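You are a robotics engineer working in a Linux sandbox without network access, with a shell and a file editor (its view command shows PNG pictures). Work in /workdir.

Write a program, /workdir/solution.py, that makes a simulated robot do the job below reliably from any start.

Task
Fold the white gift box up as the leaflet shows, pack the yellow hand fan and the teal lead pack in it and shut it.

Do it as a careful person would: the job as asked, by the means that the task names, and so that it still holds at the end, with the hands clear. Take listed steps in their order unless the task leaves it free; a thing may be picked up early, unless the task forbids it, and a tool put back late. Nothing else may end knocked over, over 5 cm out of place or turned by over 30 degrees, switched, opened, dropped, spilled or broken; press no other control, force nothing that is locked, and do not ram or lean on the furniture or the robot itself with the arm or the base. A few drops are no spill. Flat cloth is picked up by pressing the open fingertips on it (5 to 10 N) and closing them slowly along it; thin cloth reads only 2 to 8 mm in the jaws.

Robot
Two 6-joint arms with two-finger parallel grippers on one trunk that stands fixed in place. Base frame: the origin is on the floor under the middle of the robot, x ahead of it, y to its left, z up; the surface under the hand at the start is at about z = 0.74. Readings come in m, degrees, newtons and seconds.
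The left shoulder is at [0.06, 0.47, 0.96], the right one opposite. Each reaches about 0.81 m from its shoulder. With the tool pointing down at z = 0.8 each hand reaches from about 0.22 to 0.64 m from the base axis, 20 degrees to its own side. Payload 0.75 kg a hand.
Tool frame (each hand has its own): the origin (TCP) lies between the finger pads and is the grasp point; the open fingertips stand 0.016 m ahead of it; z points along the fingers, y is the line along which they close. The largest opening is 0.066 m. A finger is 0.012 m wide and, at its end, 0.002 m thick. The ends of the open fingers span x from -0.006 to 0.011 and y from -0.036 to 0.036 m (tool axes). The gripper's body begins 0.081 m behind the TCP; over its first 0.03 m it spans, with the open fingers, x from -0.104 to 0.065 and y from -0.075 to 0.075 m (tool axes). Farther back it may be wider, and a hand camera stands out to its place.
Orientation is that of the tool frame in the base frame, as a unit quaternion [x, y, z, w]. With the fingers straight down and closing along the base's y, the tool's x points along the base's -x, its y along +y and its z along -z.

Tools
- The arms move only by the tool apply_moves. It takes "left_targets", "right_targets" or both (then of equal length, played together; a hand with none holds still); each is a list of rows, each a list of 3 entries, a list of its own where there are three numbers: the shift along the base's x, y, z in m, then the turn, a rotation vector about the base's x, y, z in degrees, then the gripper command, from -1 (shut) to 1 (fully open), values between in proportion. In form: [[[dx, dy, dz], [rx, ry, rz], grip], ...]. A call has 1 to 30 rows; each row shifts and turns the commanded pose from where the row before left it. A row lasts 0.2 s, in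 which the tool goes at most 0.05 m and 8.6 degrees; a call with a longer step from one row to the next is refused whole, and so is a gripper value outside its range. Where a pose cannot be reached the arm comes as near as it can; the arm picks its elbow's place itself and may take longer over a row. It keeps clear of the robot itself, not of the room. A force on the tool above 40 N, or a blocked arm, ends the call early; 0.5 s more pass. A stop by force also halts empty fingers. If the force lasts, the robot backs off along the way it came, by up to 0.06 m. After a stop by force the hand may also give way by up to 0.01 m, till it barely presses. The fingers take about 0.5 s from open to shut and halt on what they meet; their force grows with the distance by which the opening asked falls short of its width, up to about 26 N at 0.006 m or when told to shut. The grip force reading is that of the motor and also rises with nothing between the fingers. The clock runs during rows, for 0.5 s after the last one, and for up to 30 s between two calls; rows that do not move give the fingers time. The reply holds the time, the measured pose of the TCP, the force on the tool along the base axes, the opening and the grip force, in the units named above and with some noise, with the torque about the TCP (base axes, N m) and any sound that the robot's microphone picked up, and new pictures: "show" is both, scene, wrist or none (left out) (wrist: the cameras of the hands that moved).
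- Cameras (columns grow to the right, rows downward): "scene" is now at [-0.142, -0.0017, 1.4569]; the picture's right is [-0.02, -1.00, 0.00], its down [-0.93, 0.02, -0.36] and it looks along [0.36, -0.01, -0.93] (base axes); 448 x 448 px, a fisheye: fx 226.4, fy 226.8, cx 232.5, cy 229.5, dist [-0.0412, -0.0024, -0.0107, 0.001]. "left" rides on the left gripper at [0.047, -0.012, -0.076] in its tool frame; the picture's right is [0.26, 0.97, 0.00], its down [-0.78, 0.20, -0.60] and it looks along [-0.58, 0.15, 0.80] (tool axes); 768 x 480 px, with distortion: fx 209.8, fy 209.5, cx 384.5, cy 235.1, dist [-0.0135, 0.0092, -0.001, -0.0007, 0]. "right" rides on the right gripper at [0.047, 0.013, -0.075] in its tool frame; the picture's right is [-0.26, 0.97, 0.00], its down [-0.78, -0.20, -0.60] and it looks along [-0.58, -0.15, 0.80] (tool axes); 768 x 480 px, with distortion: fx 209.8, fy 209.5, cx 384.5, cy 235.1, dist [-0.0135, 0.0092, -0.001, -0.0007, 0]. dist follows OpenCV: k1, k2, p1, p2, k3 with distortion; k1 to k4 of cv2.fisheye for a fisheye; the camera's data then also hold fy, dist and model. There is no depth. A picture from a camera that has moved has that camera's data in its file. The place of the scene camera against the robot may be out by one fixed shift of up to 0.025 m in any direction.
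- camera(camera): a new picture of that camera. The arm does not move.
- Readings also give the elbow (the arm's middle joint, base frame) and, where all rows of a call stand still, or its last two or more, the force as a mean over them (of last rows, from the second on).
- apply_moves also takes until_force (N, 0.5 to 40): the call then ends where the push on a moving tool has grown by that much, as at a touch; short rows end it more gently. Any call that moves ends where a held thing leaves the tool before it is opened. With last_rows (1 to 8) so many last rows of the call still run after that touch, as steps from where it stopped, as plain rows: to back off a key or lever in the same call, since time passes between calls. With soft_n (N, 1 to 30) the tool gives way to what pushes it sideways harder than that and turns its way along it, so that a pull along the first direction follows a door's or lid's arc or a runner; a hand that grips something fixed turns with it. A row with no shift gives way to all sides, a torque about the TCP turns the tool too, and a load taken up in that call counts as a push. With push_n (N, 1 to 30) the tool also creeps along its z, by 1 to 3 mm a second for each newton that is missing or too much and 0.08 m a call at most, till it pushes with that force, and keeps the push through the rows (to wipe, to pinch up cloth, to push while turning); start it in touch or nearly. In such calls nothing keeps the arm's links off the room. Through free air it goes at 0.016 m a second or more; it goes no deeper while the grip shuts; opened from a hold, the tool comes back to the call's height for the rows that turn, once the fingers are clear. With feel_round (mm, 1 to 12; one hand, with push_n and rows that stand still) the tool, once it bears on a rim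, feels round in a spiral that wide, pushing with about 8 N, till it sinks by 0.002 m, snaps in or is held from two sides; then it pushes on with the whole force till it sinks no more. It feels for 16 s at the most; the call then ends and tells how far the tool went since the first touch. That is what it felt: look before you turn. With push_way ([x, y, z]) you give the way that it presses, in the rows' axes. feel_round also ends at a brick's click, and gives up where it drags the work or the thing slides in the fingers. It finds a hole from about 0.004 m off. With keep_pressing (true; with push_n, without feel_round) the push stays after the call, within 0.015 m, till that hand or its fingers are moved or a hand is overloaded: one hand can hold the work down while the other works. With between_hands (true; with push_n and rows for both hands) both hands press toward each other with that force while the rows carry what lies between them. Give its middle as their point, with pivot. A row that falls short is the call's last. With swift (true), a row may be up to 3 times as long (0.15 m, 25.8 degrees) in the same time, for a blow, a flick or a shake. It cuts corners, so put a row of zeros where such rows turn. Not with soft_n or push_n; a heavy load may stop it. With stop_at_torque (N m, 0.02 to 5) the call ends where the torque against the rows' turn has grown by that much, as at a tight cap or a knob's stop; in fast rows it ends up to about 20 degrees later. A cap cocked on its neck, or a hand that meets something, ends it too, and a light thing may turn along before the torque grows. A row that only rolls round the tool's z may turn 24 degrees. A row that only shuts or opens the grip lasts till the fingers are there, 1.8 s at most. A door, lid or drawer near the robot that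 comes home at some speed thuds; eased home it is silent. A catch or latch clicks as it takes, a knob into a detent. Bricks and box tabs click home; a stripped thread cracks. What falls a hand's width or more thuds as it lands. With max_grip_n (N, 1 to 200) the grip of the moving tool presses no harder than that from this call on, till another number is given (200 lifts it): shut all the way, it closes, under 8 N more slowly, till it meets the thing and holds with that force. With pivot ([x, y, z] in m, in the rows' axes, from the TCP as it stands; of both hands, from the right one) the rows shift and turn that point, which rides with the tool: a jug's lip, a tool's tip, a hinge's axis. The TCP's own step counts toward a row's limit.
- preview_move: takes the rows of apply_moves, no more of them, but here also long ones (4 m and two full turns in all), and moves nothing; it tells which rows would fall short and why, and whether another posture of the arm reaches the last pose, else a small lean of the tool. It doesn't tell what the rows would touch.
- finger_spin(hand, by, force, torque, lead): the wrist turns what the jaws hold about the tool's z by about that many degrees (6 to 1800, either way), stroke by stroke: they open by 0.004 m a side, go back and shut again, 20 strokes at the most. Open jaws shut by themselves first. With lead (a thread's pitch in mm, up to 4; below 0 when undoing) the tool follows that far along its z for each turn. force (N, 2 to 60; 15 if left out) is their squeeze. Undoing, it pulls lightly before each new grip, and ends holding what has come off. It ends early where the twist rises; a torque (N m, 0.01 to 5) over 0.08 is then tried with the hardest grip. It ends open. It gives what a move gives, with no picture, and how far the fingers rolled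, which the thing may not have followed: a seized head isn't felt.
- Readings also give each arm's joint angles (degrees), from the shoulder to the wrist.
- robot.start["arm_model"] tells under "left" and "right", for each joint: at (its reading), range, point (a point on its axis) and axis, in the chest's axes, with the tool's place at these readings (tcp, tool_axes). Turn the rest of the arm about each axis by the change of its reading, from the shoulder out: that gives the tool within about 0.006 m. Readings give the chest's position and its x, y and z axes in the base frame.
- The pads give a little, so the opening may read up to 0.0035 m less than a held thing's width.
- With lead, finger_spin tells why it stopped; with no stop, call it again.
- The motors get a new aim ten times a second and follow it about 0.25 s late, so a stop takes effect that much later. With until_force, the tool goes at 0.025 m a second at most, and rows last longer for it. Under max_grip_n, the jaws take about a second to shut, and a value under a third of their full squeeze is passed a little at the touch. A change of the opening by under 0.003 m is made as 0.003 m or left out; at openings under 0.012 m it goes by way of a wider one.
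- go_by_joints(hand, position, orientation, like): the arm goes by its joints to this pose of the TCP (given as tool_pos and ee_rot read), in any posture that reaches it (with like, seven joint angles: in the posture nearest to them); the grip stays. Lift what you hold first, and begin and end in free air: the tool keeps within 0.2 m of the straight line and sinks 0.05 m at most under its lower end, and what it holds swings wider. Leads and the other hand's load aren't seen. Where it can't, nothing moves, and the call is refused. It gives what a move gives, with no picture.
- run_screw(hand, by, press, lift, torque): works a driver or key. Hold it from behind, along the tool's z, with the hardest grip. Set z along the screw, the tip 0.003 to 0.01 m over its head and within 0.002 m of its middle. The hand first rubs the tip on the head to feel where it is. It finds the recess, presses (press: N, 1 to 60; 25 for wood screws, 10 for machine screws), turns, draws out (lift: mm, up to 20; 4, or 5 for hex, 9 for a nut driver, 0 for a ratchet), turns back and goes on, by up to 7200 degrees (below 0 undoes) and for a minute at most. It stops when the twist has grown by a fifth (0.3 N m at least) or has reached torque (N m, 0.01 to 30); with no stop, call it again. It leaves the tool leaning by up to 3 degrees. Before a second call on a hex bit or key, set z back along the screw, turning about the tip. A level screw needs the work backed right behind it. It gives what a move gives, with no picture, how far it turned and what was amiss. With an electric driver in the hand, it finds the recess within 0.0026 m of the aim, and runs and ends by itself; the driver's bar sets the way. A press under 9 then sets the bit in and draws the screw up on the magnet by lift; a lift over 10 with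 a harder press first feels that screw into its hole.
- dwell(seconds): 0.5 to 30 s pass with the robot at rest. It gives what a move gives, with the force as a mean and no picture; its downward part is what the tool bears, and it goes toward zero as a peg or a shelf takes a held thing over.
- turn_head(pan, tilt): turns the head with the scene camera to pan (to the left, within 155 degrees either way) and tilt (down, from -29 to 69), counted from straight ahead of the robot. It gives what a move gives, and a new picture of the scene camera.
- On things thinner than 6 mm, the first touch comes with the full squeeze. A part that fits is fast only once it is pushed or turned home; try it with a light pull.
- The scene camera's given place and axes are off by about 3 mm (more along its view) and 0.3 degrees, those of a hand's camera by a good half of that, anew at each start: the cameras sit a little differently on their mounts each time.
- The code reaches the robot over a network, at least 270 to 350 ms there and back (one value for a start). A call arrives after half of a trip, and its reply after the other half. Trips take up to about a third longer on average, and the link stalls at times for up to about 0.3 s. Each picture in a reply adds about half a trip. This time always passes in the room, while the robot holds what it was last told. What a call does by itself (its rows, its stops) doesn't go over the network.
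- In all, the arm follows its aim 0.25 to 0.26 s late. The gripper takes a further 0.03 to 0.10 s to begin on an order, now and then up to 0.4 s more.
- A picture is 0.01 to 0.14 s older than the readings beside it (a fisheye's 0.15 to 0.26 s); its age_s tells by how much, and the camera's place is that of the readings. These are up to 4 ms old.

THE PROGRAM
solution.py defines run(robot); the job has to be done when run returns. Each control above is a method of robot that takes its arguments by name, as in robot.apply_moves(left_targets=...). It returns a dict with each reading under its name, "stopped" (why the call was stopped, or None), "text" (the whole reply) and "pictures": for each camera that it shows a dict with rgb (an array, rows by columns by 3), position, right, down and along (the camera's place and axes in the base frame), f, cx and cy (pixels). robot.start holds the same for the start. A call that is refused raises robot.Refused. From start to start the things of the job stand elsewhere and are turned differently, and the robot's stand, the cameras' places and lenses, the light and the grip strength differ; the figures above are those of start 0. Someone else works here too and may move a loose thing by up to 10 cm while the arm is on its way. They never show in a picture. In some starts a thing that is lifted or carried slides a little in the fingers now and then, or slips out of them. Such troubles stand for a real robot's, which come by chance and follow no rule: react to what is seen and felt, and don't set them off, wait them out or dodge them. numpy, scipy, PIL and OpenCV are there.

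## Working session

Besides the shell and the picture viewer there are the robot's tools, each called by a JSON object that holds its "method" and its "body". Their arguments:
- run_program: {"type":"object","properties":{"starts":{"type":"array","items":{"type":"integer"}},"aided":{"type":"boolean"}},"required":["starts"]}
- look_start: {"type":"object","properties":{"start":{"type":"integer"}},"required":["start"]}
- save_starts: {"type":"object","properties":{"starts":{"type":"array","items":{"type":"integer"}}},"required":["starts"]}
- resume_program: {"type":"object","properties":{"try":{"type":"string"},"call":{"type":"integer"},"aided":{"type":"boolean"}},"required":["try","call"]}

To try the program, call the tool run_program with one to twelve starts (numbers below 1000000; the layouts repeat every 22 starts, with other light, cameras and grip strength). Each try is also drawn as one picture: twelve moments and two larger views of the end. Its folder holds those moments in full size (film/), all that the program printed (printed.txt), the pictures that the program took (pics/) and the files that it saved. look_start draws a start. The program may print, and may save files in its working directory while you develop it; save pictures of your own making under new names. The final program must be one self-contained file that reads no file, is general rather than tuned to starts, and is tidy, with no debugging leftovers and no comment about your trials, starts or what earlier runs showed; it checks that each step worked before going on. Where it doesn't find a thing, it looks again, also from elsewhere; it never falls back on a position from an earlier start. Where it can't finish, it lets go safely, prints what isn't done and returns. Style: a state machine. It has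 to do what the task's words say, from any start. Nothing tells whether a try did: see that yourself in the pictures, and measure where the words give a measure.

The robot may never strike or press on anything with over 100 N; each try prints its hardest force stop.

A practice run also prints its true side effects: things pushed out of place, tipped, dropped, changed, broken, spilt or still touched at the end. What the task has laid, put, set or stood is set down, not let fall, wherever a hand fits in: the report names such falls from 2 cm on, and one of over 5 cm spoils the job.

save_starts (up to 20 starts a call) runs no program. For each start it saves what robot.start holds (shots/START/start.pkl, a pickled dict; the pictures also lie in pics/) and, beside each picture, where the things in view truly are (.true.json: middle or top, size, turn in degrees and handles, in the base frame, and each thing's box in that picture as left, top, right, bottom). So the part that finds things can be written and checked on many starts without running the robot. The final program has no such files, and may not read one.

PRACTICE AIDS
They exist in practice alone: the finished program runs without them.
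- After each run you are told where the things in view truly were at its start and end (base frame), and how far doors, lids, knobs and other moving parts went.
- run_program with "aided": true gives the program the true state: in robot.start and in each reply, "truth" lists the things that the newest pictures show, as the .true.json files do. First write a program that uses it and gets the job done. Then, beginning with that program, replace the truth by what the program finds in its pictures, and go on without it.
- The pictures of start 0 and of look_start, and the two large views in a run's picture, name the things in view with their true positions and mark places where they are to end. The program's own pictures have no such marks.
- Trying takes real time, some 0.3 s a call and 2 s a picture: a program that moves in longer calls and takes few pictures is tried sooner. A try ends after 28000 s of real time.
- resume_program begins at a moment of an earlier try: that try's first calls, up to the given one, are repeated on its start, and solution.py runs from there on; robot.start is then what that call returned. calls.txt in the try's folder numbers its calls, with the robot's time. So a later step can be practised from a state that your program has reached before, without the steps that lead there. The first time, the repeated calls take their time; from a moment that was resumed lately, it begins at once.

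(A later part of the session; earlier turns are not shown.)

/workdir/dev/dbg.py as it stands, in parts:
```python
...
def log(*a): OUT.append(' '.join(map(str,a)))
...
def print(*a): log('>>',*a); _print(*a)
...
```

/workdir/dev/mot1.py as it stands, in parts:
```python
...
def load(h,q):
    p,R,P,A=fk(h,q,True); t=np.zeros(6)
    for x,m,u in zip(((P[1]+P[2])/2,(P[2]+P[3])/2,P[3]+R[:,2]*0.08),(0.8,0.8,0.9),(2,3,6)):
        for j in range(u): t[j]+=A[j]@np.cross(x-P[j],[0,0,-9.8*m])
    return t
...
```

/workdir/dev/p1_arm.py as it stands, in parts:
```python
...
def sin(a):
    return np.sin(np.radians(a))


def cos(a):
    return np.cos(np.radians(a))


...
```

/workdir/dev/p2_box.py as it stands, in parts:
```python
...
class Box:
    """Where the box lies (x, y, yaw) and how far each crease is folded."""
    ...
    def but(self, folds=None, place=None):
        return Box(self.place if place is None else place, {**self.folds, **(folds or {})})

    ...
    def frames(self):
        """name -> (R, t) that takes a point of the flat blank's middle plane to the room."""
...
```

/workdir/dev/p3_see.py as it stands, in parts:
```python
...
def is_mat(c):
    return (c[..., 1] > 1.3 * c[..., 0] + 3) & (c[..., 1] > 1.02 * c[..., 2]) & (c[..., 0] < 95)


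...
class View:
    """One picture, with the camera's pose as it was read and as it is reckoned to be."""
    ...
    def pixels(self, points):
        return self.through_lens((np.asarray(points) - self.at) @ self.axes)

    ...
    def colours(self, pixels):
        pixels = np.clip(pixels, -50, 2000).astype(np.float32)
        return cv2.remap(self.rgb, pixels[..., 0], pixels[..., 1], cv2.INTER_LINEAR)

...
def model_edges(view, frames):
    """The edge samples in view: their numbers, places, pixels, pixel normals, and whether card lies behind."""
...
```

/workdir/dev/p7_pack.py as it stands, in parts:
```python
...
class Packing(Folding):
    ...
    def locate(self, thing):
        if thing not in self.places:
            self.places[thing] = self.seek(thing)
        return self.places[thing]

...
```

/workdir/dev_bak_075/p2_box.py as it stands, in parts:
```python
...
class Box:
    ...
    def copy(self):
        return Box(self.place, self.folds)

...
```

```bash
cd /workdir; cp -r dev dev_bak_079; for s in 44 45 46 47 48 49 50 51 52 53 54 55; do echo "-- $s: missed $(grep -c MISSED runs/079_start$s/dbg.txt) $(grep 'roof' runs/079_start$s/dbg.txt | tr -d '\n')"; grep -E "!!.*stopped|!!.*reach|>> Tr" runs/079_start$s/dbg.txt | cut -c1-170; awk '/== press the lid/,0' runs/079_start$s/dbg.txt | grep -E "insp|look" | cut -c1-130; done
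```

```text
-- 44: missed 3   . roof 123 118  . roof 144 123
  !! 228 stopped in row 2 (right hand): the force on the tool passed its limit at 40 N (the readings are from after the stop); the commanded pose is now the measured one 
  insp(314+5851* 316+5853 291+5899) 342 t788 [387.  -3.  -1.] err [-2.2 -0.2  0.8] lid=75/91 flap=90/88 lw=91/92 rw=90/94
  look(117) 344 t797 [388.  -3.  -1.] err [-1.1 -0.1  0.6] lid=90/91 flap=90/88 lw=91/92 rw=90/94
-- 45: missed 5   . roof 121 123  . roof 143 125
  !! 198 stopped in row 5 (left hand): the held thing left the tool; the commanded pose is now the measured one []
>> Trouble in "press the lid shut": the lid has sprung open.
  insp(285+5221* 283+5246 274+5265) 336 t768 [379.  -1.  -0.] err [-0.9 -1.9  0.1] lid=100/92 flap=90/88 lw=90/93 rw=90/93
  look(81) 338 t776 [381.  -1.  -0.] err [ 0.5 -2.2 -0.3] lid=78/92 flap=90/88 lw=90/93 rw=90/93
  insp(579+8721 561+8936 561+9145*) 347 t790 [379.  -1.  -0.] err [-0.9 -1.7  0.1] lid=93/92 flap=90/88 lw=90/93 rw=90/93
  insp(278+5008* 277+5038 284+5077) 357 t815 [379.  -1.  -0.] err [-0.8 -1.4  0. ] lid=100/91 flap=90/88 lw=90/93 rw=90/93
  look(147) 359 t823 [381.  -2.  -0.] err [ 0.6 -2.5 -0. ] lid=88/91 flap=90/88 lw=90/93 rw=90/93
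-- 46: missed 3   . roof 120 120  . roof 144 124
  !! 309 stopped in row 3 (left hand): the held thing left the tool; the commanded pose is now the measured one []
  insp(291+5730* 289+5732 288+5754) 325 t747 [386.   5.  -1.] err [-1.2 -0.9 -1. ] lid=76/91 flap=90/88 lw=90/96 rw=90/90
  look(113) 328 t757 [388.   5.  -1.] err [ 0.8 -0.9 -0.6] lid=91/91 flap=90/88 lw=90/96 rw=90/90
-- 47: missed 3   . roof 124 120  . roof 146 125
>> Trouble in "fold the back wall": the back fold stands at 6 degrees, not 82.
>> Trouble in "fold the back wall": the back fold stands at 8 degrees, not 82.
>> Trouble in "press the lid shut": the lid has sprung open.
  insp(303+5700* 302+5699 297+5739) 405 t912 [388.   2.  -0.] err [ 0.  -0.4 -0. ] lid=75/92 flap=90/88 lw=90/93 rw=90/92
  look(93) 408 t921 [389.   3.  -0.] err [1.2 0.1 0.2] lid=78/92 flap=90/88 lw=90/93 rw=90/92
  insp(550+9067 552+9077* 556+9061) 418 t937 [388.   2.  -0.] err [ 0.  -0.4  0. ] lid=86/92 flap=90/88 lw=90/93 rw=90/92
  insp(282+5273* 281+5285 278+5319) 429 t963 [388.   2.  -0.] err [ 0.  -0.3 -0. ] lid=102/92 flap=90/88 lw=90/93 rw=90/92
  look(156) 431 t971 [389.   2.   0.] err [ 1.4 -0.3  0.6] lid=90/92 flap=90/88 lw=90/93 rw=90/92
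-- 48: missed 2   . roof 122 121  . roof 142 126
  !! 302 stopped in row 3 (left hand): the held thing left the tool; the commanded pose is now the measured one []
  insp(326+6173* 324+6173 323+6211) 318 t717 [388.  -5.  -0.] err [-2.   0.8 -0.8] lid=75/92 flap=90/88 lw=90/93 rw=90/96
  look(107) 320 t725 [389.  -4.  -0.] err [-1.3  2.  -0.9] lid=91/92 flap=90/88 lw=90/93 rw=90/96
-- 49: missed 8   . roof 122 124  . roof 145 130
  insp(335+7410* 334+7410 339+7388) 368 t838 [381.  -2.  -1.] err [ 0.1 -0.3  0.1] lid=88/92 flap=90/88 lw=90/93 rw=90/93
  look(162) 371 t848 [384.  -1.  -0.] err [3.1 0.2 0.7] lid=90/92 flap=90/88 lw=90/93 rw=90/93
-- 50: missed 5   . roof 120 118  . roof 140 122
  !! 190 stopped in row 2 (right hand): the force on the tool passed its limit at 40 N (the readings are from after the stop); the commanded pose is now the measured one 
  !! 212 stopped in row 5 (left hand): the held thing left the tool; the commanded pose is now the measured one []
  !! 217 stopped in row 3 (left hand): the held thing left the tool; the commanded pose is now the measured one []
  insp(307+5876* 304+5877 303+5920) 352 t790 [390.  -5.   0.] err [-1.6 -0.6 -0.6] lid=76/91 flap=90/88 lw=90/93 rw=90/95
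  look(149) 354 t798 [391.  -2.   1.] err [-0.5  1.7 -0. ] lid=88/91 flap=90/88 lw=90/93 rw=90/95
-- 51: missed 4   . roof 122 117  . roof 145 121
  !! 204 stopped in row 5 (left hand): the held thing left the tool; the commanded pose is now the measured one []
  !! 330 stopped in row 5 (left hand): the held thing left the tool; the commanded pose is now the measured one []
  insp(294+5465* 294+5459 287+5442) 347 t791 [382.  -2.  -2.] err [-0.3 -0.6  0.1] lid=93/91 flap=90/88 lw=90/89 rw=90/95
  look(140) 350 t801 [383.  -4.  -1.] err [ 0.2 -1.8  1. ] lid=91/91 flap=90/88 lw=90/89 rw=90/95
-- 52: missed 1   . roof 121 119  . roof 142 120
  !! 187 stopped in row 5 (left hand): the held thing left the tool; the commanded pose is now the measured one []
  !! 308 stopped in row 7 (left hand): the held thing left the tool; the commanded pose is now the measured one []
  insp(275+5310* 264+5376 164+5283) 326 t734 [379.  -6.  -0.] err [-0.9  0.3 -0.3] lid=102/92 flap=90/88 lw=90/90 rw=90/95
  look(117) 328 t743 [379.  -5.   0.] err [-1.   1.1  0.3] lid=89/92 flap=90/88 lw=90/90 rw=90/95
-- 53: missed 5   . roof 122 119  . roof 152 123
  !! 325 stopped in row 4 (left hand): the held thing left the tool; the commanded pose is now the measured one []
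  insp(304+6082* 302+6084 301+6101) 341 t788 [384.   2.  -2.] err [-1.  -0.6  0. ] lid=76/92 flap=90/88 lw=90/91 rw=90/95
  look(132) 344 t798 [387.   1.  -1.] err [ 1.6 -1.5  0.4] lid=88/92 flap=90/88 lw=90/91 rw=90/95
-- 54: missed 4   . roof 122 121  . roof 140 127
  insp(324+6014* 326+6005 320+6062) 348 t782 [393.  -7.  -0.] err [-0.6 -0.7  0.1] lid=78/92 flap=90/88 lw=90/90 rw=90/96
  look(155) 350 t790 [396.  -7.   0.] err [ 2.5 -0.4  0.6] lid=90/92 flap=90/88 lw=90/90 rw=90/96
-- 55: missed 2   . roof 122 117  . roof 142 123
  insp(332+6131* 332+6132 331+6160) 321 t727 [392.   1.  -2.] err [-2.3 -1.  -0.4] lid=77/92 flap=90/88 lw=90/96 rw=90/89
  look(103) 323 t736 [393.   2.  -1.] err [-0.9 -0.8 -0.3] lid=91/92 flap=90/88 lw=90/96 rw=90/89
```

```bash
cd /workdir && awk '/== fold the back wall/,/== fold the front/' runs/079_start47/dbg.txt | cut -c1-190
```

```text
== fold the back wall 64 t139
#68 hold<pin r e[-1  2 -2] | 
  insp(128+7289* 128+7289) 69 t149 [292.  -1.  -0.] err [-0.  -1.4 -0. ] rw=89/87
#71 scoop<crease_win l e[-1 -1  0] | 
#72 scoop<crease_win l e[-2 -1  2] | box=(292,-3,-1.0,0) lw=64
#73 scoop<crease_win l e[ -2 -14  26] | lw=97
#74 scoop<crease_win l e[-2 -2 -2] | lw=52
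  . MISSED scoop<crease_win
#76 scoop<crease_win l e[-11 -17   0] | lw=49
#77 scoop<crease_win l e[-9 -6 -6] | lw=68
#78 scoop<crease_win l e[ 0 -2  2] | lw=86
#79 scoop<crease_win l e[ 1 -1  4] w0.7 | 
#80 crease_win<take_wing l e[0 2 1] | lw=172
#81 crease_win<take_wing l e[ 1 -2  3] | lw=91
#83 take_wing<fold_back_ l e[-1 -2 -3] w0.7 | lw=87
#85 hold<crease_bac r e[-1  2 -4] | 
#86 crease_bac<fold_back_ l e[-1 -3  0] w0.7 | back=22 lw=70
#87 crease_bac<fold_back_ l e[-2 -4 -1] w0.7 | back=46 lid=-2 lw=46
#88 crease_bac<fold_back_ l e[-3 -3 -1] w0.7 | back=64 lid=-16 lw=36
#89 crease_bac<fold_back_ l e[-2 -2 -2] w1.1 | back=42 lid=-34
#90 crease_bac<fold_back_ l e[-1 -2 -2] w0.7 | lid=-43 lw=40
#91 crease_bac<fold_back_ l e[-4 -1  0] w0.7 | back=70 box=(290,-3,0.0,0) lid=-68 lw=50
#92 crease_bac<fold_back_ l e[-4 -1  0] w0.7 | back=92 lid=-85 lw=60
#93 crease_bac<fold_back_ l e[-4 -1 -1] w0.7 | back=106 lid=-95 lw=70
#94 crease_bac<fold_back_ r e[ 1  1 -1] | back=90 box=(269,-6,0.0,0) lid=-78
#95 crease_bac<fold_back_ l e[20 -2 26] w0.7 | back=57 box=(213,-7,1.0,0) lid=-26 lw=86
#96 crease_bac<fold_back_ r e[ 1 -1  0] | rw=83
#97 crease_bac<fold_back_ l e[17  7  5] w0.7 r e[-5  2 -6] | back=16 box=(210,0,3.0,0) flap=-5 lid=53 lw=88 rw=76
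#98 crease_bac<fold_back_ l e[17  8  3] w0.7 r e[ -7   6 -12] | 
#99 crease_bac<fold_back_ l e[16  9  2] w0.7 r e[-10  14 -19] | box=(211,0,4.0,3) lid=58 rw=71
#100 crease_bac<fold_back_ l e[5 6 2] w0.7 r e[-2 -1 -1] | back=23 box=(214,-5,4.0,2) lid=50
#101 travel<crease_bac | flap=-2
#102 crease_bac<fold_back_ l e[-3  1 -2] w0.7 | back=36 box=(275,-5,2.0,1) lid=11 lw=86
#103 carry<fold_back_ l e[-2  1 -3] w0.7 | box=(389,-5,2.0,1)
#104 carry<fold_back_ l e[0 2 4] w0.7 | box=(391,-7,4.0,2)
#105 carry<fold_back_ l e[-3  0 -2] | back=33 box=(396,-6,3.0,28) flap=0 lw=82
  insp(100+15284 148+16646*) 108 t239 [394.  -2.   3.] err [-2.1  0.9 -0.1] back=6/33 lid=8/10 lw=73/82 rw=66/70
>> Trouble in "fold the back wall": the back fold stands at 6 degrees, not 82.
#111 back_off<regroup l e[1 1 0] r e[2 0 0] | 
#112 back_off<regroup l e[ 1  0 -2] r e[-1  1  1] | 
  insp(210+21928* 210+21923) 116 t249 [398.  -6.   4.] err [ 2.4 -2.6  1.7] lid=24/10 lw=84/82 rw=67/70
== fold the back wall 116 t249
#119 take_wing<fold_back_ l e[ 0  0 -2] w0.7 | box=(398,-3,3.0,29) lw=84
#120 travel<hold | back=15 box=(392,-4,3.0,11)
#121 hold<crease_bac r e[-2  2 -3] | back=4 box=(391,-4,3.0,0)
#122 crease_bac<fold_back_ l e[ 0 -1 -3] w0.7 | back=24 lid=-13 lw=71
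#123 crease_bac<fold_back_ l e[-1 -1 -3] w1.1 | back=46 lid=-10 lw=46
#124 crease_bac<fold_back_ l e[-1 -1 -3] w0.7 | back=63 lid=-20 lw=38
#125 crease_bac<fold_back_ l e[-2 -1 -4] w0.7 | back=42 lid=-38 lw=36
#126 crease_bac<fold_back_ l e[-2 -1 -5] w0.7 | lid=-48 lw=40
#127 crease_bac<fold_back_ l e[-4  0 -2] w0.7 | back=70 lid=-71 lw=51
#128 crease_bac<fold_back_ l e[-3  1 -1] w0.7 | back=92 lid=-88 lw=61
#129 crease_bac<fold_back_ l e[-2  1 -1] w0.7 | back=105 lid=-96 lw=71
#130 crease_bac<fold_back_ r e[ 0 -1  3] | back=59 box=(331,-13,3.0,2) lid=-52 lw=68
#131 crease_bac<fold_back_ l e[-8 -3 -4] w0.7 | back=38 box=(262,-24,6.0,10) lid=-5 lw=87
#132 crease_bac<fold_back_ r e[1 1 1] | 
#133 crease_bac<fold_back_ l e[-2 -1 -1] w0.7 r e[-2  5 -8] | back=21 box=(257,-26,7.0,9) lid=16
#134 crease_bac<fold_back_ l e[-2 -1 -2] w0.7 r e[ -5  10 -16] | back=13 box=(256,-26,7.0,7) lid=22 lw=84 rbe=2 ro=3
#135 crease_bac<fold_back_ l e[-3 -1 -2] w0.7 r e[ -8  14 -24] | back=6 lid=27 lo=-2 lw=82 rbe=4
#136 crease_bac<fold_back_ l e[-7 -1 -3] w0.7 r e[ 1 -1  1] | back=24 box=(256,-21,5.0,0) lid=2 lo=0 lw=87 rbe=1 ro=0
#138 crease_bac<fold_back_ l e[ 0  0 -2] w0.7 | back=22 box=(330,-7,4.0,11) lid=-17 lw=78 ri=2 ro=4 rt=2
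#139 carry<fold_back_ l e[ 1  1 -3] w0.7 | box=(339,5,0.0,11)
#140 carry<fold_back_ l e[3 1 1] w0.7 | box=(336,4,1.0,11)
#141 carry<fold_back_ l e[ 0  1 -4] | box=(341,8,-1.0,17) lid=-8 lw=81 ro=0
  insp(33+10975 225+16983*) 144 t308 [341.  11.  -1.] err [-0.4 -0.1  0.7] back=8/22 lid=-11/-8 lw=80/81 rw=70/70
>> Trouble in "fold the back wall": the back fold stands at 8 degrees, not 82.
#147 back_off<regroup l e[0 1 0] r e[ 1 -1  2] | 
#148 back_off<regroup l e[-1  1 -2] r e[ 0  0 -1] | 
  insp(350+29226 351+29246*) 153 t320 [341.   9.  -1.] err [ 0.3 -1.3  0.7] back=5/22 lid=-11/-8 lw=78/81 rw=69/70
== fold the back wall 153 t320
#156 take_wing<fold_back_ l e[2 1 0] w0.7 | box=(343,8,0.0,21) flap=2 lid=-1 lw=78
#157 travel<hold | back=9 box=(340,7,0.0,9)
#158 hold<crease_bac r e[-2  1 -4] | back=0 box=(339,7,0.0,0)
#159 crease_bac<fold_back_ l e[-1  0  3] w0.7 | back=16 lid=10 lw=70
#160 crease_bac<fold_back_ l e[-1  0  3] w1.1 | back=39 lw=45
#161 crease_bac<fold_back_ l e[0 0 5] w1.5 | back=58 lid=-5 lw=35
#162 crease_bac<fold_back_ l e[3 1 3] w1.1 | back=44 lid=-35
#163 crease_bac<fold_back_ l e[3 2 2] w0.7 | lid=-46 lw=39
#164 crease_bac<fold_back_ l e[-3  1  4] w0.7 | back=75 lid=-73 lw=50
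#165 crease_bac<fold_back_ l e[-3  0  2] w0.7 | back=97 lid=-91 lw=60
#166 crease_bac<fold_back_ l e[-3  0  2] w0.7 | back=111 lid=-100 lw=70
#167 crease_bac<fold_back_ r e[ 1 -2  3] | 
#168 crease_bac<fold_back_ l e[ 2 -2 10] w0.7 | back=146 box=(337,6,0.0,0) lbe=-6 lid=-120 lw=87 rbe=-6
#169 crease_bac<fold_back_ r e[ 0  1 -1] | back=150 lbe=-19 lid=-124 rbe=-19
#170 crease_bac<fold_back_ l e[ 4 -1  5] w0.7 r e[2 2 4] | back=162 lbe=-46 lid=-135 rbe=-46
#171 crease_bac<fold_back_ l e[-1  0  0] w0.7 r e[-1  2 -2] | back=166 box=(334,7,1.0,0) lbe=-75 lid=-140 rbe=-75
#172 crease_bac<fold_back_ l e[-2  0 -1] w0.7 r e[-2  3 -3] | lbe=-78 rbe=-78
#173 crease_bac<fold_back_ l e[-5  0  0] w0.7 r e[ 1  1 -1] | back=156 box=(329,7,0.0,0) lbe=-59 lid=-133 rbe=-59
#174 travel<crease_bac | lbe=-53 rbe=-53
#175 crease_bac<fold_back_ l e[-1  2 -1] w0.7 | back=86 box=(329,10,-1.0,0) lbe=-40 lid=-87 rbe=-40
#176 carry<fold_back_ l e[ 0  1 -2] w0.7 | back=83 box=(388,2,-1.0,0) lid=-84 rbe=-34
#177 carry<fold_back_ l e[1 0 5] w0.7 | box=(387,1,0.0,2)
#178 carry<fold_back_ l e[ 1  2 -1] | box=(387,1,0.0,0) lw=80
  insp(265+19661* 265+19658) 181 t382 [387.   4.  -0.] err [0.1 0.1 0.1] back=83/82 lid=-85/-84 lbe=-40/-40 lw=82/80 rbe=-33/-34 rw=71/70
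== fold the front wall 181 t382
```

```bash
cd /workdir && cat > dev/t13.py <<'E'
import pickle,glob,sys,numpy as np
for r in sorted(sum((glob.glob('/workdir/runs/%s_start*'%k) for k in sys.argv[1:]),[])):
    try: L=pickle.load(open(r+'/log.pkl','rb'))
    except Exception: continue
    ls=[l for l in L if l['tag'].startswith('crease_bac')]
    if len(ls)<12: continue
    print(r[-11:],' | '.join('%d,%d x%d'%(l['tf']['back'],l['tf']['back']+l['tf']['lid'],l['tb'][0]-ls[6]['tb'][0]) for l in ls[6:15]))
E
python3 dev/t13.py 076 079; awk '/== fold the back wall/,/== fold the front/' runs/079_start46/dbg.txt | cut -c1-190 | tail -22
```

```text
076_start38 90,7 x0 | 105,12 x0 | 105,12 x-1 | 144,28 x-2 | 147,28 x-2 | 157,26 x-2 | 160,25 x-3 | 165,25 x-3 | 151,22 x-10
076_start39 93,7 x0 | 106,12 x-1 | 106,11 x-2 | 145,26 x-2 | 148,26 x-2 | 157,24 x-3 | 162,23 x-4 | 164,24 x-4 | 152,21 x-9
076_start40 95,6 x0 | 109,11 x0 | 108,11 x-1 | 145,27 x-1 | 148,26 x-2 | 158,25 x-2 | 163,25 x-3 | 165,25 x-3 | 150,22 x-9
076_start41 92,6 x0 | 106,11 x0 | 106,11 x-1 | 145,26 x-2 | 149,26 x-2 | 159,25 x-2 | 164,24 x-4 | 165,25 x-4 | 154,22 x-8
076_start42 91,7 x0 | 104,12 x0 | 104,12 x-1 | 145,27 x-2 | 148,26 x-2 | 157,22 x-3 | 161,21 x-4 | 164,24 x-3 | 151,22 x-7
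076_start43 91,7 x0 | 105,12 x0 | 100,12 x-6 | 144,24 x-6 | 148,23 x-7 | 155,15 x-10 | 157,17 x-10 | 160,20 x-9 | 149,19 x-11
079_start44 91,7 x0 | 104,12 x0 | 104,12 x-1 | 144,28 x-1 | 147,28 x-1 | 156,24 x-2 | 160,24 x-3 | 164,24 x-3 | 150,21 x-8
079_start45 93,6 x0 | 106,11 x0 | 106,11 x-1 | 145,26 x-2 | 148,26 x-2 | 157,23 x-2 | 162,22 x-4 | 164,24 x-4 | 152,22 x-8
079_start46 96,6 x0 | 109,11 x0 | 109,11 x0 | 146,28 x1 | 149,27 x1 | 158,26 x1 | 163,26 x-1 | 166,26 x-1 | 153,22 x-7
079_start47 91,6 x0 | 105,11 x0 | 89,11 x-21 | 56,30 x-77 | 56,30 x-78 | 16,68 x-80 | 15,69 x-80 | 15,73 x-79 | 23,72 x-76
079_start48 90,7 x0 | 104,12 x0 | 104,12 x-1 | 144,27 x-2 | 148,27 x-2 | 158,23 x-2 | 163,23 x-3 | 164,24 x-3 | 151,22 x-9
079_start49 94,6 x0 | 107,10 x0 | 106,10 x-4 | 145,26 x-2 | 148,26 x-2 | 157,23 x-3 | 161,22 x-5 | 164,24 x-5 | 153,21 x-10
079_start50 94,7 x0 | 109,11 x0 | 108,11 x-2 | 146,27 x-2 | 149,26 x-2 | 159,24 x-3 | 164,24 x-4 | 165,25 x-4 | 152,22 x-8
079_start51 90,9 x0 | 105,14 x0 | 105,14 x0 | 144,28 x1 | 147,28 x1 | 156,25 x0 | 160,25 x-1 | 165,25 x-1 | 151,22 x-6
079_start52 94,7 x0 | 109,11 x0 | 109,11 x-1 | 146,26 x0 | 150,26 x0 | 161,27 x0 | 166,27 x-1 | 167,27 x-2 | 155,23 x-7
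079_start53 93,6 x0 | 107,10 x0 | 107,10 x-1 | 145,26 x-1 | 149,26 x-1 | 158,23 x-1 | 163,23 x-3 | 164,24 x-3 | 152,21 x-7
079_start54 93,6 x0 | 106,11 x0 | 105,11 x-1 | 145,25 x-1 | 148,25 x-1 | 158,21 x-2 | 161,21 x-3 | 163,23 x-3 | 152,21 x-8
079_start55 90,7 x0 | 104,12 x0 | 105,12 x-1 | 145,27 x-1 | 148,27 x-1 | 158,23 x-1 | 162,23 x-3 | 164,24 x-2 | 153,22 x-8
#78 crease_bac<fold_back_ r e[-1 -1 -1] w1.1 | back=43 lid=2 rw=46
#79 crease_bac<fold_back_ r e[-1 -1  0] w1.1 | back=63 lid=-14 rw=36
#80 crease_bac<fold_back_ r e[0 1 1] w1.1 | back=44 lid=-34
#81 crease_bac<fold_back_ r e[1 1 0] w1.1 | lid=-44 rw=40
#82 crease_bac<fold_back_ r e[-4  0  2] w0.7 | back=72 lid=-70 rw=50
#83 crease_bac<fold_back_ r e[-5  0  1] w0.7 | back=96 lid=-89 rw=60
#84 crease_bac<fold_back_ r e[-4 -1  1] w0.7 | back=110 lid=-98 rw=70
#85 crease_bac<fold_back_ l e[ 3 -1 -1] | 
#86 crease_bac<fold_back_ r e[ 0 -3  7] w0.7 | back=146 lbe=-6 lid=-118 rbe=-6 rw=88
#87 crease_bac<fold_back_ l e[ 4 -1 -1] | back=150 lbe=-18 lid=-122 lw=82 rbe=-18
#88 crease_bac<fold_back_ r e[ 4 -2  5] w0.7 l e[ 6 -2  7] | back=159 lbe=-37 lid=-132 rbe=-37
#89 crease_bac<fold_back_ r e[ 0 -2  0] w1.1 l e[ 0 -1 -1] | back=164 box=(288,2,-1.0,0) lbe=-65 lid=-138 rbe=-65 rw=86
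#90 crease_bac<fold_back_ r e[-1 -2  0] w1.1 l e[-3  2 -4] | back=166 lbe=-77 lid=-140 rbe=-77
#91 crease_bac<fold_back_ r e[-4  0  0] w0.7 l e[-1  1 -3] | back=154 box=(282,-1,0.0,0) lbe=-52 lid=-131 lw=76 rbe=-52 rw=88
#92 travel<crease_bac | lbe=-47 lw=71 rbe=-47
#93 settle<travel | back=152
#94 crease_bac<fold_back_ r e[-2  4 -1] w0.7 | back=84 box=(279,-4,1.0,1) lbe=-38 lid=-86 rbe=-38
#95 carry<fold_back_ r e[-2  3 -2] w0.7 | back=80 box=(388,-1,1.0,1) lid=-83
#96 carry<fold_back_ r e[2 2 4] w0.7 | back=82 lo=2 rw=86
#97 carry<fold_back_ r e[ 0  4 -3] | lbe=-30 lo=0 rw=82
  insp(250+19194* 250+19203) 101 t216 [392.  -5.   0.] err [-0.6 -0.6 -0.7] back=81/81 lid=-85/-84 lbe=-29/-30 lw=73/71 rbe=-37/-38 rw=88/82
== fold the front wall 101 t216
```

```bash
cd /workdir && for s in 44 45 46 47 48 49 50 51 52 53 54 55; do echo "$s: $(grep -E 'MISSED|^==' runs/079_start$s/dbg.txt | awk '/^==/{st=$2"-"$3"-"$4; next} {c[st]++} END{for(k in c) printf "%s:%d ",k,c[k]}')"; done; grep -B6 -A4 "force on the tool" runs/079_start44/dbg.txt runs/079_start50/dbg.txt | cut -c17-200; cat > dev/t14.py <<'E'
import pickle,sys,glob
for f in sorted(glob.glob('/workdir/dev/p[1-9]*_*.py')): exec(open(f).read())
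ims=[]
for r in ('079_start45','079_start47','079_start46'):
    L=pickle.load(open(f'/workdir/runs/{r}/log.pkl','rb'))
    l=[l for l in L if l['tag'].startswith('look<lid_from')][0]
    v=View('left',l['r']); v.locate(l['error']['left']); st=pickle.loads(l['state']); b=Box(**st['box'])
    im=np.asarray(l['r']['pictures']['left']['rgb']).copy()
    k,at,px,n,beh=model_edges(v,b.frames())
    for a in px[~beh]: cv2.circle(im,tuple(int(c) for c in a),1,(255,0,0),-1)
    ims.append(im[40:400,180:580])
cv2.imwrite('/workdir/v.png',np.hstack(ims)[...,::-1])
E
python3 dev/t14.py
```

```text
44: centre-the-flat:1 fold-the-right:1 fold-the-back:1 
45: fold-the-left:1 centre-the-flat:1 fold-the-front:2 fold-the-back:1 
46: centre-the-flat:1 fold-the-right:1 fold-the-back:1 
47: centre-the-flat:1 fold-the-front:1 fold-the-back:1 
48: centre-the-flat:1 fold-the-right:1 
49: fold-the-left:2 centre-the-flat:2 fold-the-right:1 fold-the-front:2 fold-the-back:1 
50: fold-the-left:1 centre-the-flat:1 fold-the-front:2 fold-the-back:1 
51: fold-the-left:1 centre-the-flat:1 fold-the-front:1 fold-the-back:1 
52: fold-the-front:1 
53: centre-the-flat:1 fold-the-front:3 fold-the-back:1 
54: fold-the-left:1 centre-the-flat:1 fold-the-front:1 fold-the-back:1 
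55: centre-the-flat:1 fold-the-back:1 
/dbg.txt-#222 scoop<crease_sid r e[-2  1  0] | 
/dbg.txt-#223 scoop<crease_sid r e[-5  0 -4] | ri=47 rt=14
/dbg.txt-#224 scoop<crease_sid r e[-2  0  1] | ri=76 rt=6
/dbg.txt-#225 scoop<crease_sid r e[-2 -2  1] w0.9 | ri=80
/dbg.txt-#226 crease_sid<fold_side r e[-2  1 -1] w0.9 | back=87 rbe=89 ri=6 ro=88 rt=-4
/dbg.txt-#227 crease_sid<fold_side r e[ 0  1 -2] | ri=28 ro=77 rt=0
/dbg.txt:  !! 228 stopped in row 2 (right hand): the force on the tool passed its limit at 40 N (the readings are from after the stop); the commanded pose is now the measured one []
/dbg.txt-#231 crease_sid<fold_side r e[0 1 0] w1.3 | ri=5 ro=87
/dbg.txt-#232 crease_sid<fold_side r e[-1  0 -1] w1.3 | rbe=81 ri=7 ro=5 rt=94
/dbg.txt-#233 crease_sid<fold_side r e[-2  0  0] | ri=21 ro=30 rt=49
/dbg.txt-#234 crease_sid<fold_side r e[-2  0 -2] | 

/dbg.txt-#183 scoop<crease_sid l e[-1 -1  0] | 
/dbg.txt-#184 scoop<crease_sid l e[ 0 -1  1] | 
/dbg.txt-  . MISSED scoop<crease_sid
/dbg.txt-#187 scoop<crease_sid l e[-1  2 -1] | 
/dbg.txt-#188 scoop<crease_sid l e[-5 -1 -2] | li=44 lo=3 lt=17
/dbg.txt-#189 scoop<crease_sid l e[-1  1  0] | li=75 lo=0 lt=10
/dbg.txt:  !! 190 stopped in row 2 (right hand): the force on the tool passed its limit at 40 N (the readings are from after the stop); the commanded pose is now the measured one []
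/dbg.txt-#193 scoop<crease_sid l e[ 0 -1  3] w1.0 | box=(393,5,3.0,0) lo=3
/dbg.txt-#194 crease_sid<fold_side l e[-3  2 -3] w1.0 | back=75 lbe=89 lfe=89 li=2 lo=88 lt=0
/dbg.txt-#195 crease_sid<fold_side l e[-1  0  1] | lbe=86 li=22 lo=80 lt=3
/dbg.txt-#196 crease_sid<fold_side l e[-1  2  1] w1.0 | lbe=89 li=3 lo=88 lt=0Traceback (most recent call last):
  File "/workdir/dev/t14.py", line 6, in <module>
    l=[l for l in L if l['tag'].startswith('look<lid_from')][0]
      ~~~~~~~~~~~~~~~~~~~~~~~~~~~~~~~~~~~~~~~~~~~~~~~~~~~~~~^^^
IndexError: list index out of range
```

View /workdir/v.png

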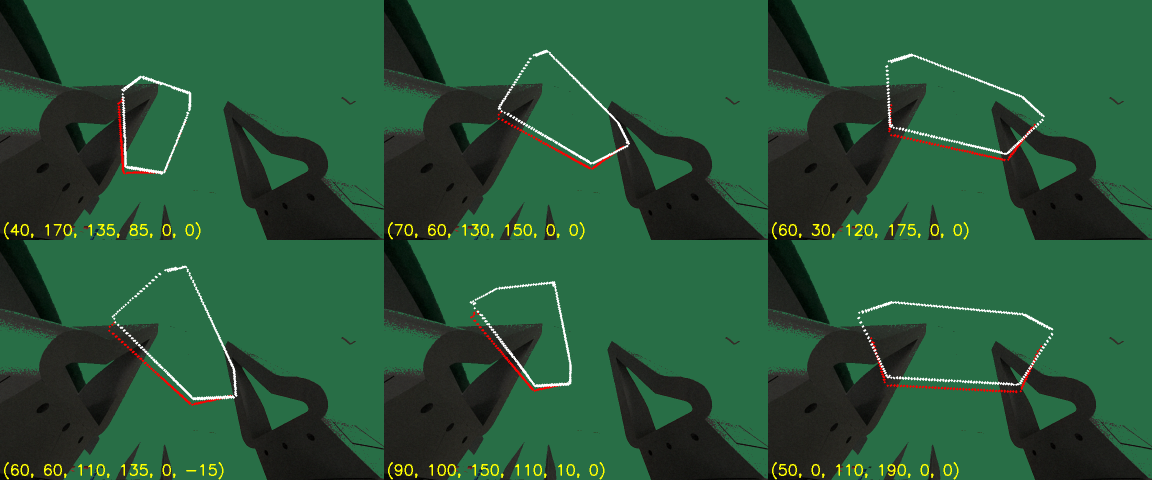

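```bash
cd /workdir && sed -i "s/l\['tag'\].startswith('look<lid_from')/'lid_from' in l['tag'] and 'left' in l['r']['pictures']/" dev/t14.py && python3 dev/t14.py
```

```text
Traceback (most recent call last):
  File "/workdir/dev/t14.py", line 6, in <module>
    l=[l for l in L if 'lid_from' in l['tag'] and 'left' in l['r']['pictures']][0]
      ~~~~~~~~~~~~~~~~~~~~~~~~~~~~~~~~~~~~~~~~~~~~~~~~~~~~~~~~~~~~~~~~~~~~~~~~~^^^
IndexError: list index out of range
```

View /workdir/v.png

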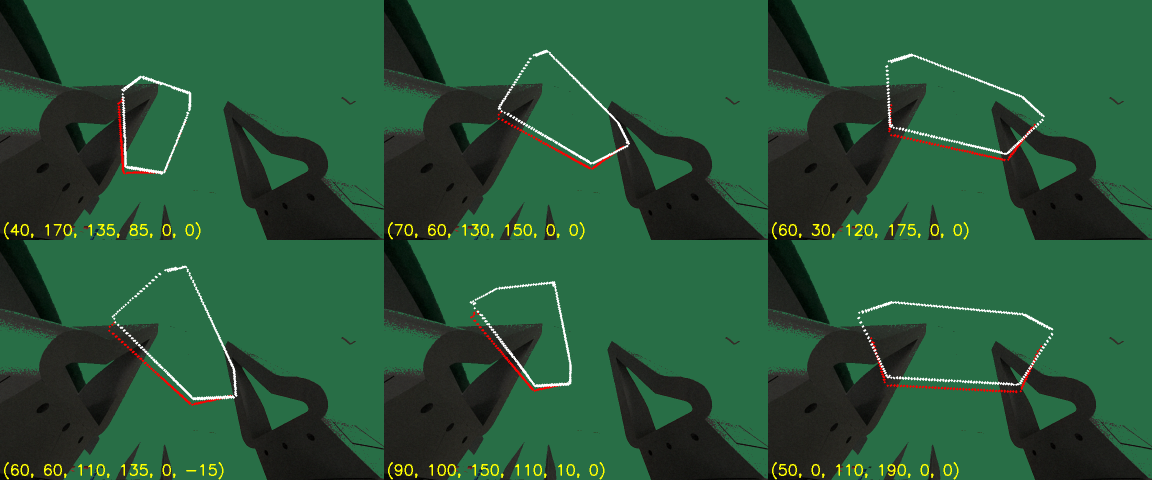

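```bash
cd /workdir && cat > dev/t14.py <<'E'
import pickle,sys,glob
for f in sorted(glob.glob('/workdir/dev/p[1-9]*_*.py')): exec(open(f).read())
ims=[]
for r,n in (('079_start45',338),('079_start47',408),('079_start46',328)):
    L=pickle.load(open(f'/workdir/runs/{r}/log.pkl','rb'))
    l=[l for l in L if l['n']==n][0]
    v=View('left',l['r']); v.locate(l['error']['left']); st=pickle.loads(l['state']); b=Box(**st['box'])
    im=np.asarray(l['r']['pictures']['left']['rgb']).copy()
    k,at,px,n,beh=model_edges(v,b.frames())
    for a in px[~beh]: cv2.circle(im,tuple(int(c) for c in a),1,(255,0,0),-1)
    ims.append(im[40:400,180:580])
cv2.imwrite('/workdir/v.png',np.hstack(ims)[...,::-1])
E
rm v.png; python3 dev/t14.py && ls v.png
```

```text
v.png
```

View /workdir/v.png

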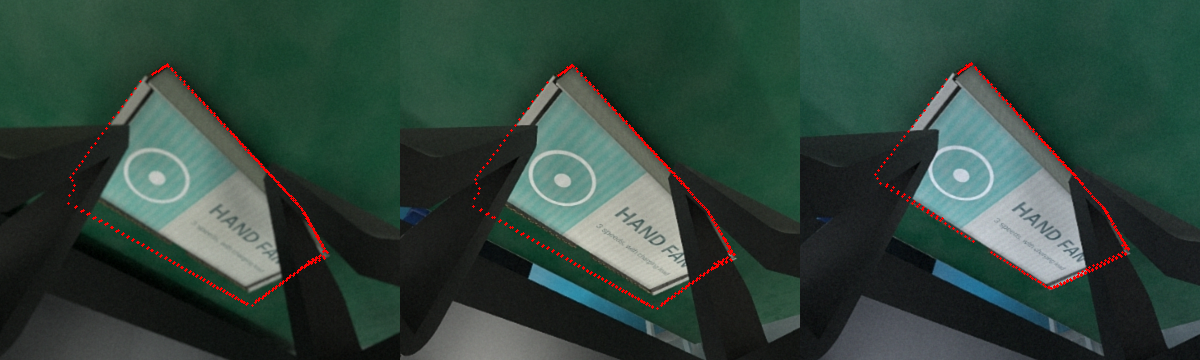

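```bash
cd /workdir && cat > dev/t14.py <<'E'
import pickle,sys,glob
for f in sorted(glob.glob('/workdir/dev/p[1-9]*_*.py')): exec(open(f).read())
for r in sorted(glob.glob('/workdir/runs/079_*')):
    L=pickle.load(open(f'{r}/log.pkl','rb'))
    for i,l in enumerate(L):
        if 'left' in l['r']['pictures'] and l['tf'].get('lid',0)>85 and l['goal']['left']['tip'][2]<880:
            v=View('left',l['r']); v.locate(l['error']['left']); b=Box(**pickle.loads(L[i-1]['state'])['box'])
            o=[]
            for lid in (80,82,84,85,86,87,88,89,90,92):
                R,t=b.but({'lid':lid}).frames()['lid']
                edge=np.linspace([233,-80,0],[233,40,0],30)@R.T+t
                o.append(is_mat(v.colours(v.pixels(edge)[None])).mean())
            print(r[-2:],l['n'],np.round(o,1))
E
python3 dev/t14.py
```

```text
44 344 [1.  1.  1.  1.  1.  1.  0.7 0.2 0.1 0. ]
45 338 [1.  1.  1.  1.  1.  1.  1.  1.  0.2 0.1]
45 359 [1.  1.  1.  1.  1.  1.  1.  1.  0.2 0. ]
46 328 [1.  1.  1.  1.  1.  1.  1.  0.9 0.2 0.1]
47 408 [1.  1.  1.  1.  1.  1.  1.  0.2 0.2 0. ]
47 431 [1.  1.  1.  1.  1.  1.  1.  0.2 0.2 0. ]
48 320 [1.  1.  1.  1.  1.  1.  1.  0.2 0.2 0. ]
49 371 [1.  1.  1.  1.  1.  1.  1.  0.8 0.2 0. ]
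50 354 [1.  1.  1.  1.  1.  1.  1.  0.9 0.2 0. ]
51 350 [1.  1.  1.  1.  1.  1.  0.9 0.2 0.1 0. ]
52 328 [1.  1.  1.  1.  1.  1.  1.  0.2 0.2 0. ]
53 344 [1.  1.  1.  1.  1.  1.  1.  1.  0.2 0.1]
54 350 [1.  1.  1.  1.  1.  1.  1.  1.  0.2 0.1]
55 323 [1.  1.  1.  1.  1.  1.  1.  0.4 0.2 0. ]
```

```bash
cd /workdir && for s in 44 45 46 48 49 50 51 53 54 55; do grep -B4 MISSED runs/079_start$s/dbg.txt | grep -v -e MISSED | awk -v s=$s '/^--/{print s, line; line=""; next} {sub(/^#[0-9]+ /,""); if(line=="") tag=$1; $1=""; line=line $0 " ##"} END{print s,line}' | sed -E 's/box=\([^)]*\)//g; s/ +/ /g' | cut -c1-190; done
```

```text
44 r e[-1 -2 1] | ## r e[-1 -2 2] | rw=63 ## r e[ -1 -17 26] | rw=99 ## r e[ 1 -15 25] | ##
44 l e[-3 -1 1] | ## l e[-6 -6 -4] | lw=11 ## l e[ 2 -1 3] | ## l e[0 1 0] | ##
44 r e[-3 -1 0] | ## r e[-4 -1 -3] | ri=4 rt=-2 ## r e[-1 -1 -1] | ## r e[ 0 -1 0] | ##
45 r e[-1 0 -1] | ## r e[-4 -1 -3] | rw=7 ## r e[ 0 -2 0] | ## r e[ 0 1 -2] | ##
45 l e[-2 0 -2] | ## l e[-8 -6 -6] | lw=4 ## l e[0 0 3] | ## l e[-1 2 -2] | ##
45 r e[1 2 0] | ## r e[ 8 6 -4] | lbe=-33 ## r e[ 1 -1 3] | ## r e[ 1 -1 3] | ## r e[5 3 1] | ## r e[ 9 7 -4] | ## r e[ 1 -1 2] | ## r e[0 0 2] | ##
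45 l e[-2 0 -1] | ## l e[-4 -2 -3] | li=4 lt=-2 ## l e[-1 0 -2] | ## l e[0 0 0] | ##
46 l e[-2 0 -1] | ## l e[-8 -5 -6] | lw=7 ## l e[ 0 -2 0] | ## l e[ 0 1 -2] | ##
46 r e[-4 0 -2] | ## r e[-9 -5 -4] | ## r e[ 0 -1 4] | ## r e[-1 2 -1] | ##
46 r e[-2 -2 -1] | ## r e[-4 -2 -3] | ri=2 rt=-2 ## r e[ 1 -2 -2] | ## r e[ 2 0 -1] | ##
48 l e[-1 -1 0] | ## l e[-3 2 -5] | ## l e[ 0 -1 0] | ## l e[-2 2 -3] | ##
48 r e[-1 2 2] | ## r e[-6 -2 -3] | ## r e[-1 0 -1] | ## r e[-2 1 0] | ##
49 r e[-5 -1 0] | ## r e[-4 -1 -6] | ## r e[-1 -1 1] | ## r e[ 0 3 -2] | ## r e[-2 -2 0] | ## r e[-4 1 -5] | rw=2 ## r e[1 0 1] | ## r e[ 1 3 -2] | ##
49 l e[-2 1 0] | ## l e[-9 -7 -3] | lw=9 ## l e[0 0 0] | ## l e[ 0 1 -1] | ##
49 r e[19 6 3] | ## r e[ 7 5 -2] | ## r e[ 4 -3 1] | ## r e[ 2 -4 1] | ## r e[3 3 0] | back=83 ## r e[ 9 8 -2] | lbe=-36 ## r e[4 1 3] | ## r e[4 0 4] | ##
49 l e[-2 -1 0] | ## l e[-2 1 -3] | ## l e[ 3 -1 3] | ## l e[2 1 1] | ## l e[-1 0 0] | ## l e[-4 1 -5] | ## l e[-1 1 1] | ## l e[0 1 0] | ##
49 r e[-1 1 0] | ## r e[-4 -1 -6] | ## r e[-3 0 -1] | ## r e[-1 0 1] | ##
50 r e[-2 0 0] | ## r e[-5 -1 -3] | ## r e[ 0 -1 1] | ## r e[-1 0 1] | ##
50 l e[-1 1 -1] | ## l e[-8 -6 -5] | lw=7 ## l e[-1 0 3] | ## l e[-1 1 -1] | ##
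50 r e[2 3 0] | ## r e[ 8 5 -4] | ## r e[ 1 -2 1] | ## r e[ 1 -2 0] | ## r e[4 3 0] | ## r e[ 8 6 -4] | ## r e[ 1 -2 0] | ## r e[ 1 -3 0] | ##
50 l e[-1 2 -1] | ## l e[-4 -2 -2] | li=3 lt=-2 ## l e[-1 -1 0] | ## l e[ 0 -1 1] | ##
51 r e[-1 -2 1] | ## r e[-7 -5 -4] | rw=6 ## r e[1 0 1] | ## r e[0 1 0] | ##
51 l e[-3 -3 0] | ## l e[-11 -7 -3] | lw=4 ## l e[-2 -1 3] | ## l e[-2 0 1] | ##
51 r e[5 3 1] | ## r e[10 6 -1] | front=4 lbe=-35 ## r e[2 0 3] | ## r e[1 1 3] | ##
51 l e[-2 -2 0] | ## l e[-6 -2 -6] | li=2 lt=-2 ## l e[-1 -2 1] | ## l e[-1 -1 1] | ##
53 r e[-3 0 -2] | ## r e[-2 0 1] | rw=62 ## r e[ -2 -17 26] | rw=99 ## r e[ 0 -18 24] | rw=103 ##
53 l e[-2 -3 0] | ## l e[-7 -8 -5] | lw=10 ## l e[ 2 -1 3] | ## l e[ 0 0 -3] | ##
53 r e[-1 3 -2] | ## r e[ 8 7 -3] | ## r e[1 1 0] | ## r e[1 2 0] | ## r e[ 4 4 -1] | back=83 ## r e[ 9 7 -3] | ## r e[2 1 0] | ## r e[2 0 0] | ## r e[ 8 4 -1] | lbe=-37 ## r e[ 8 7 -5] | fr
54 r e[-1 0 0] | ## r e[-4 1 -3] | ## r e[-1 -1 0] | ## r e[-1 3 -1] | ##
54 l e[-1 1 0] | ## l e[-8 -8 -6] | lw=2 ## l e[ 1 -2 0] | ## l e[-2 0 -3] | ##
54 r e[ 2 2 -1] | ## r e[ 7 5 -4] | ## r e[-2 -2 3] | ## r e[-2 -2 3] | ##
54 l e[-1 -1 0] | ## l e[-2 -1 -3] | lt=-2 ## l e[-2 0 -1] | ## l e[-1 -2 2] | ##
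55 l e[0 1 1] | ## l e[-5 -3 -4] | lw=2 ## l e[ 0 -2 1] | ## l e[-2 2 -1] | ##
55 r e[-1 -4 1] | ## r e[-1 -2 2] | rw=62 ## r e[ -1 -14 26] | rw=96 ## r e[ 1 2 -1] | rw=51 ##
```

```bash
cd /workdir && cat > dev/t15.py <<'E'
import pickle,glob,sys,numpy as np
np.set_printoptions(precision=0,suppress=True,linewidth=200)
def rel(l,k):
    t=[x for n,x in l['tt'].items() if k in n][0]; a=np.radians(l['tb'][2]); d=np.array(t['centre'])*1000-[l['tb'][0],l['tb'][1],740]
    return '%s(%d,%d,%d y%d t%d)'%(k,round(d[0]*np.cos(a)+d[1]*np.sin(a)),round(-d[0]*np.sin(a)+d[1]*np.cos(a)),round(d[2]),t['yaw']-l['tb'][2],t.get('tilt') or 0)
for r in sorted(sum((glob.glob('/workdir/runs/%s_start*'%k) for k in sys.argv[1:]),[])):
    L=pickle.load(open(r+'/log.pkl','rb')); ls=[l for l in L if l['tag'].startswith('swing_lid')]
    T=open(r+'/dbg.txt').read()
    moved=[]
    for k in('fan','pack'):
        P=[(l['n'],l['tag'],np.array([x for n,x in l['tt'].items() if k in n][0]['centre'])*1000) for l in L if any(k in n for n in l['tt'])]
        moved+=[(k,b[0],b[1],int(np.linalg.norm(a[2]-b[2]))) for a,b in zip(P,P[1:]) if np.linalg.norm(a[2]-b[2])>12 and not b[1].startswith(('bear','fold_w'))]
    print(r[-11:],*([rel(ls[-1],'fan'),rel(ls[-1],'pack')] if ls else []),'looks',T.count('. seen'),moved)
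E
python3 dev/t15.py 076 079
```

```text
076_start38 fan(1,4,46 y90 t11) pack(6,56,13 y-1 t0) looks 14 []
076_start39 fan(1,3,46 y91 t11) pack(4,53,13 y0 t0) looks 14 []
076_start40 fan(4,-1,46 y88 t11) pack(6,54,13 y3 t0) looks 14 []
076_start41 fan(2,-1,47 y88 t11) pack(1,55,14 y2 t1) looks 12 []
076_start42 fan(5,0,46 y87 t11) pack(6,52,13 y0 t0) looks 15 []
076_start43 fan(0,3,46 y91 t11) pack(5,52,13 y-3 t0) looks 12 []
079_start44 fan(0,3,46 y91 t12) pack(4,53,13 y-180 t0) looks 12 []
079_start45 fan(5,-4,46 y90 t11) pack(5,51,13 y-177 t0) looks 14 []
079_start46 fan(3,-1,46 y88 t11) pack(7,53,13 y179 t0) looks 13 []
079_start47 fan(4,5,46 y90 t11) pack(5,55,13 y3 t0) looks 15 []
079_start48 fan(5,4,47 y91 t12) pack(5,53,14 y-179 t1) looks 13 []
079_start49 fan(2,-1,46 y90 t11) pack(6,54,13 y-177 t0) looks 14 []
079_start50 fan(4,2,46 y89 t11) pack(5,56,13 y0 t0) looks 14 []
079_start51 fan(6,4,46 y89 t12) pack(6,52,13 y-178 t0) looks 15 []
079_start52 fan(3,-1,46 y90 t11) pack(6,51,13 y-179 t0) looks 14 []
079_start53 fan(4,2,46 y91 t12) pack(4,49,13 y-1 t0) looks 15 []
079_start54 fan(1,0,46 y90 t11) pack(5,57,13 y2 t0) looks 14 []
079_start55 fan(3,-1,46 y88 t11) pack(6,53,13 y0 t0) looks 14 []
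```

```bash
cd /workdir && cat > dev/t16.py <<'E'
import pickle,glob,sys,numpy as np
for r in sorted(sum((glob.glob('/workdir/runs/%s_start*'%k) for k in sys.argv[1:]),[])):
    try: L=pickle.load(open(r+'/log.pkl','rb'))
    except Exception: continue
    P=[(l['n'],l['tag'],np.array(l['tb'][:2],float)) for l in L if l['tb']]
    m=[(b[0],b[1],int(np.linalg.norm(a[2]-b[2]))) for a,b in zip(P,P[1:]) if np.linalg.norm(a[2]-b[2])>9 and not b[1].startswith(('carry','fold_w','crease_bac'))]
    w=[(l['n'],l['r']['text'].split('heard')[1][:30].strip()) for l in L if 'heard' in l['r']['text'] and 'click' not in l['r']['text']]
    if m or w: print(r[-11:],m,w)
E
python3 dev/t16.py 072 075 076 079; grep -n -B8 -A6 "left the tool" runs/072_start31/dbg.txt | cut -c1-170 | head -60
```

```text
072_start27 [(173, 'side<stage', 12)] []
072_start28 [(94, 'back_wall<stage', 9), (195, 'side<stage', 13)] []
072_start29 [(201, 'side<stage', 10)] []
072_start32 [(84, 'back_wall<stage', 9), (156, 'squeeze_fr<stage', 11), (183, 'roll_side<side', 10)] []
075_start24 [(145, 'roll_side<side', 12)] []
075_start26 [(193, 'side<stage', 9), (289, 'tuck_flap<stage', 13)] []
075_start27 [(141, 'squeeze_fr<stage', 12)] []
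075_start32 [(188, 'side<stage', 10)] []
075_start37 [(180, 'side<stage', 12)] []
079_start44 [(205, 'seat_side<fold_side', 10), (207, 'fold_side', 15)] []
079_start47 [(281, 'fold_side', 13)] []
079_start53 [(213, 'fold_side', 17)] []
079_start54 [(337, 'tuck_flap', 10)] []
11-#16 bear<park r e[ 2 -2  1] w22.4 | pack=(423,-374,755,-180,1)
12-#17 park<clear_tabl r e[ 1 -2 -1] | pack=(422,-374,751,-180,0)
13-#18 park<clear_tabl r e[ 0 -1 -2] | 
14-  . seen hand fan [450.5 250.9 292.1] 0.8718314951782725 -1.4999999999999432
15-#21 take<park l e[1 1 0] | 
16-#22 take<park l e[-1  0 -3] w33.3 | fan=(450,247,774,-68,0)
17-  . width 33.300000000000004
18-#23 bear<park l e[-1 -1 -1] w33.3 | fan=(450,246,791,-67,0)
19:  !! 24 stopped in row 9 (left hand): the held thing left the tool; the commanded pose is now the measured one []
```

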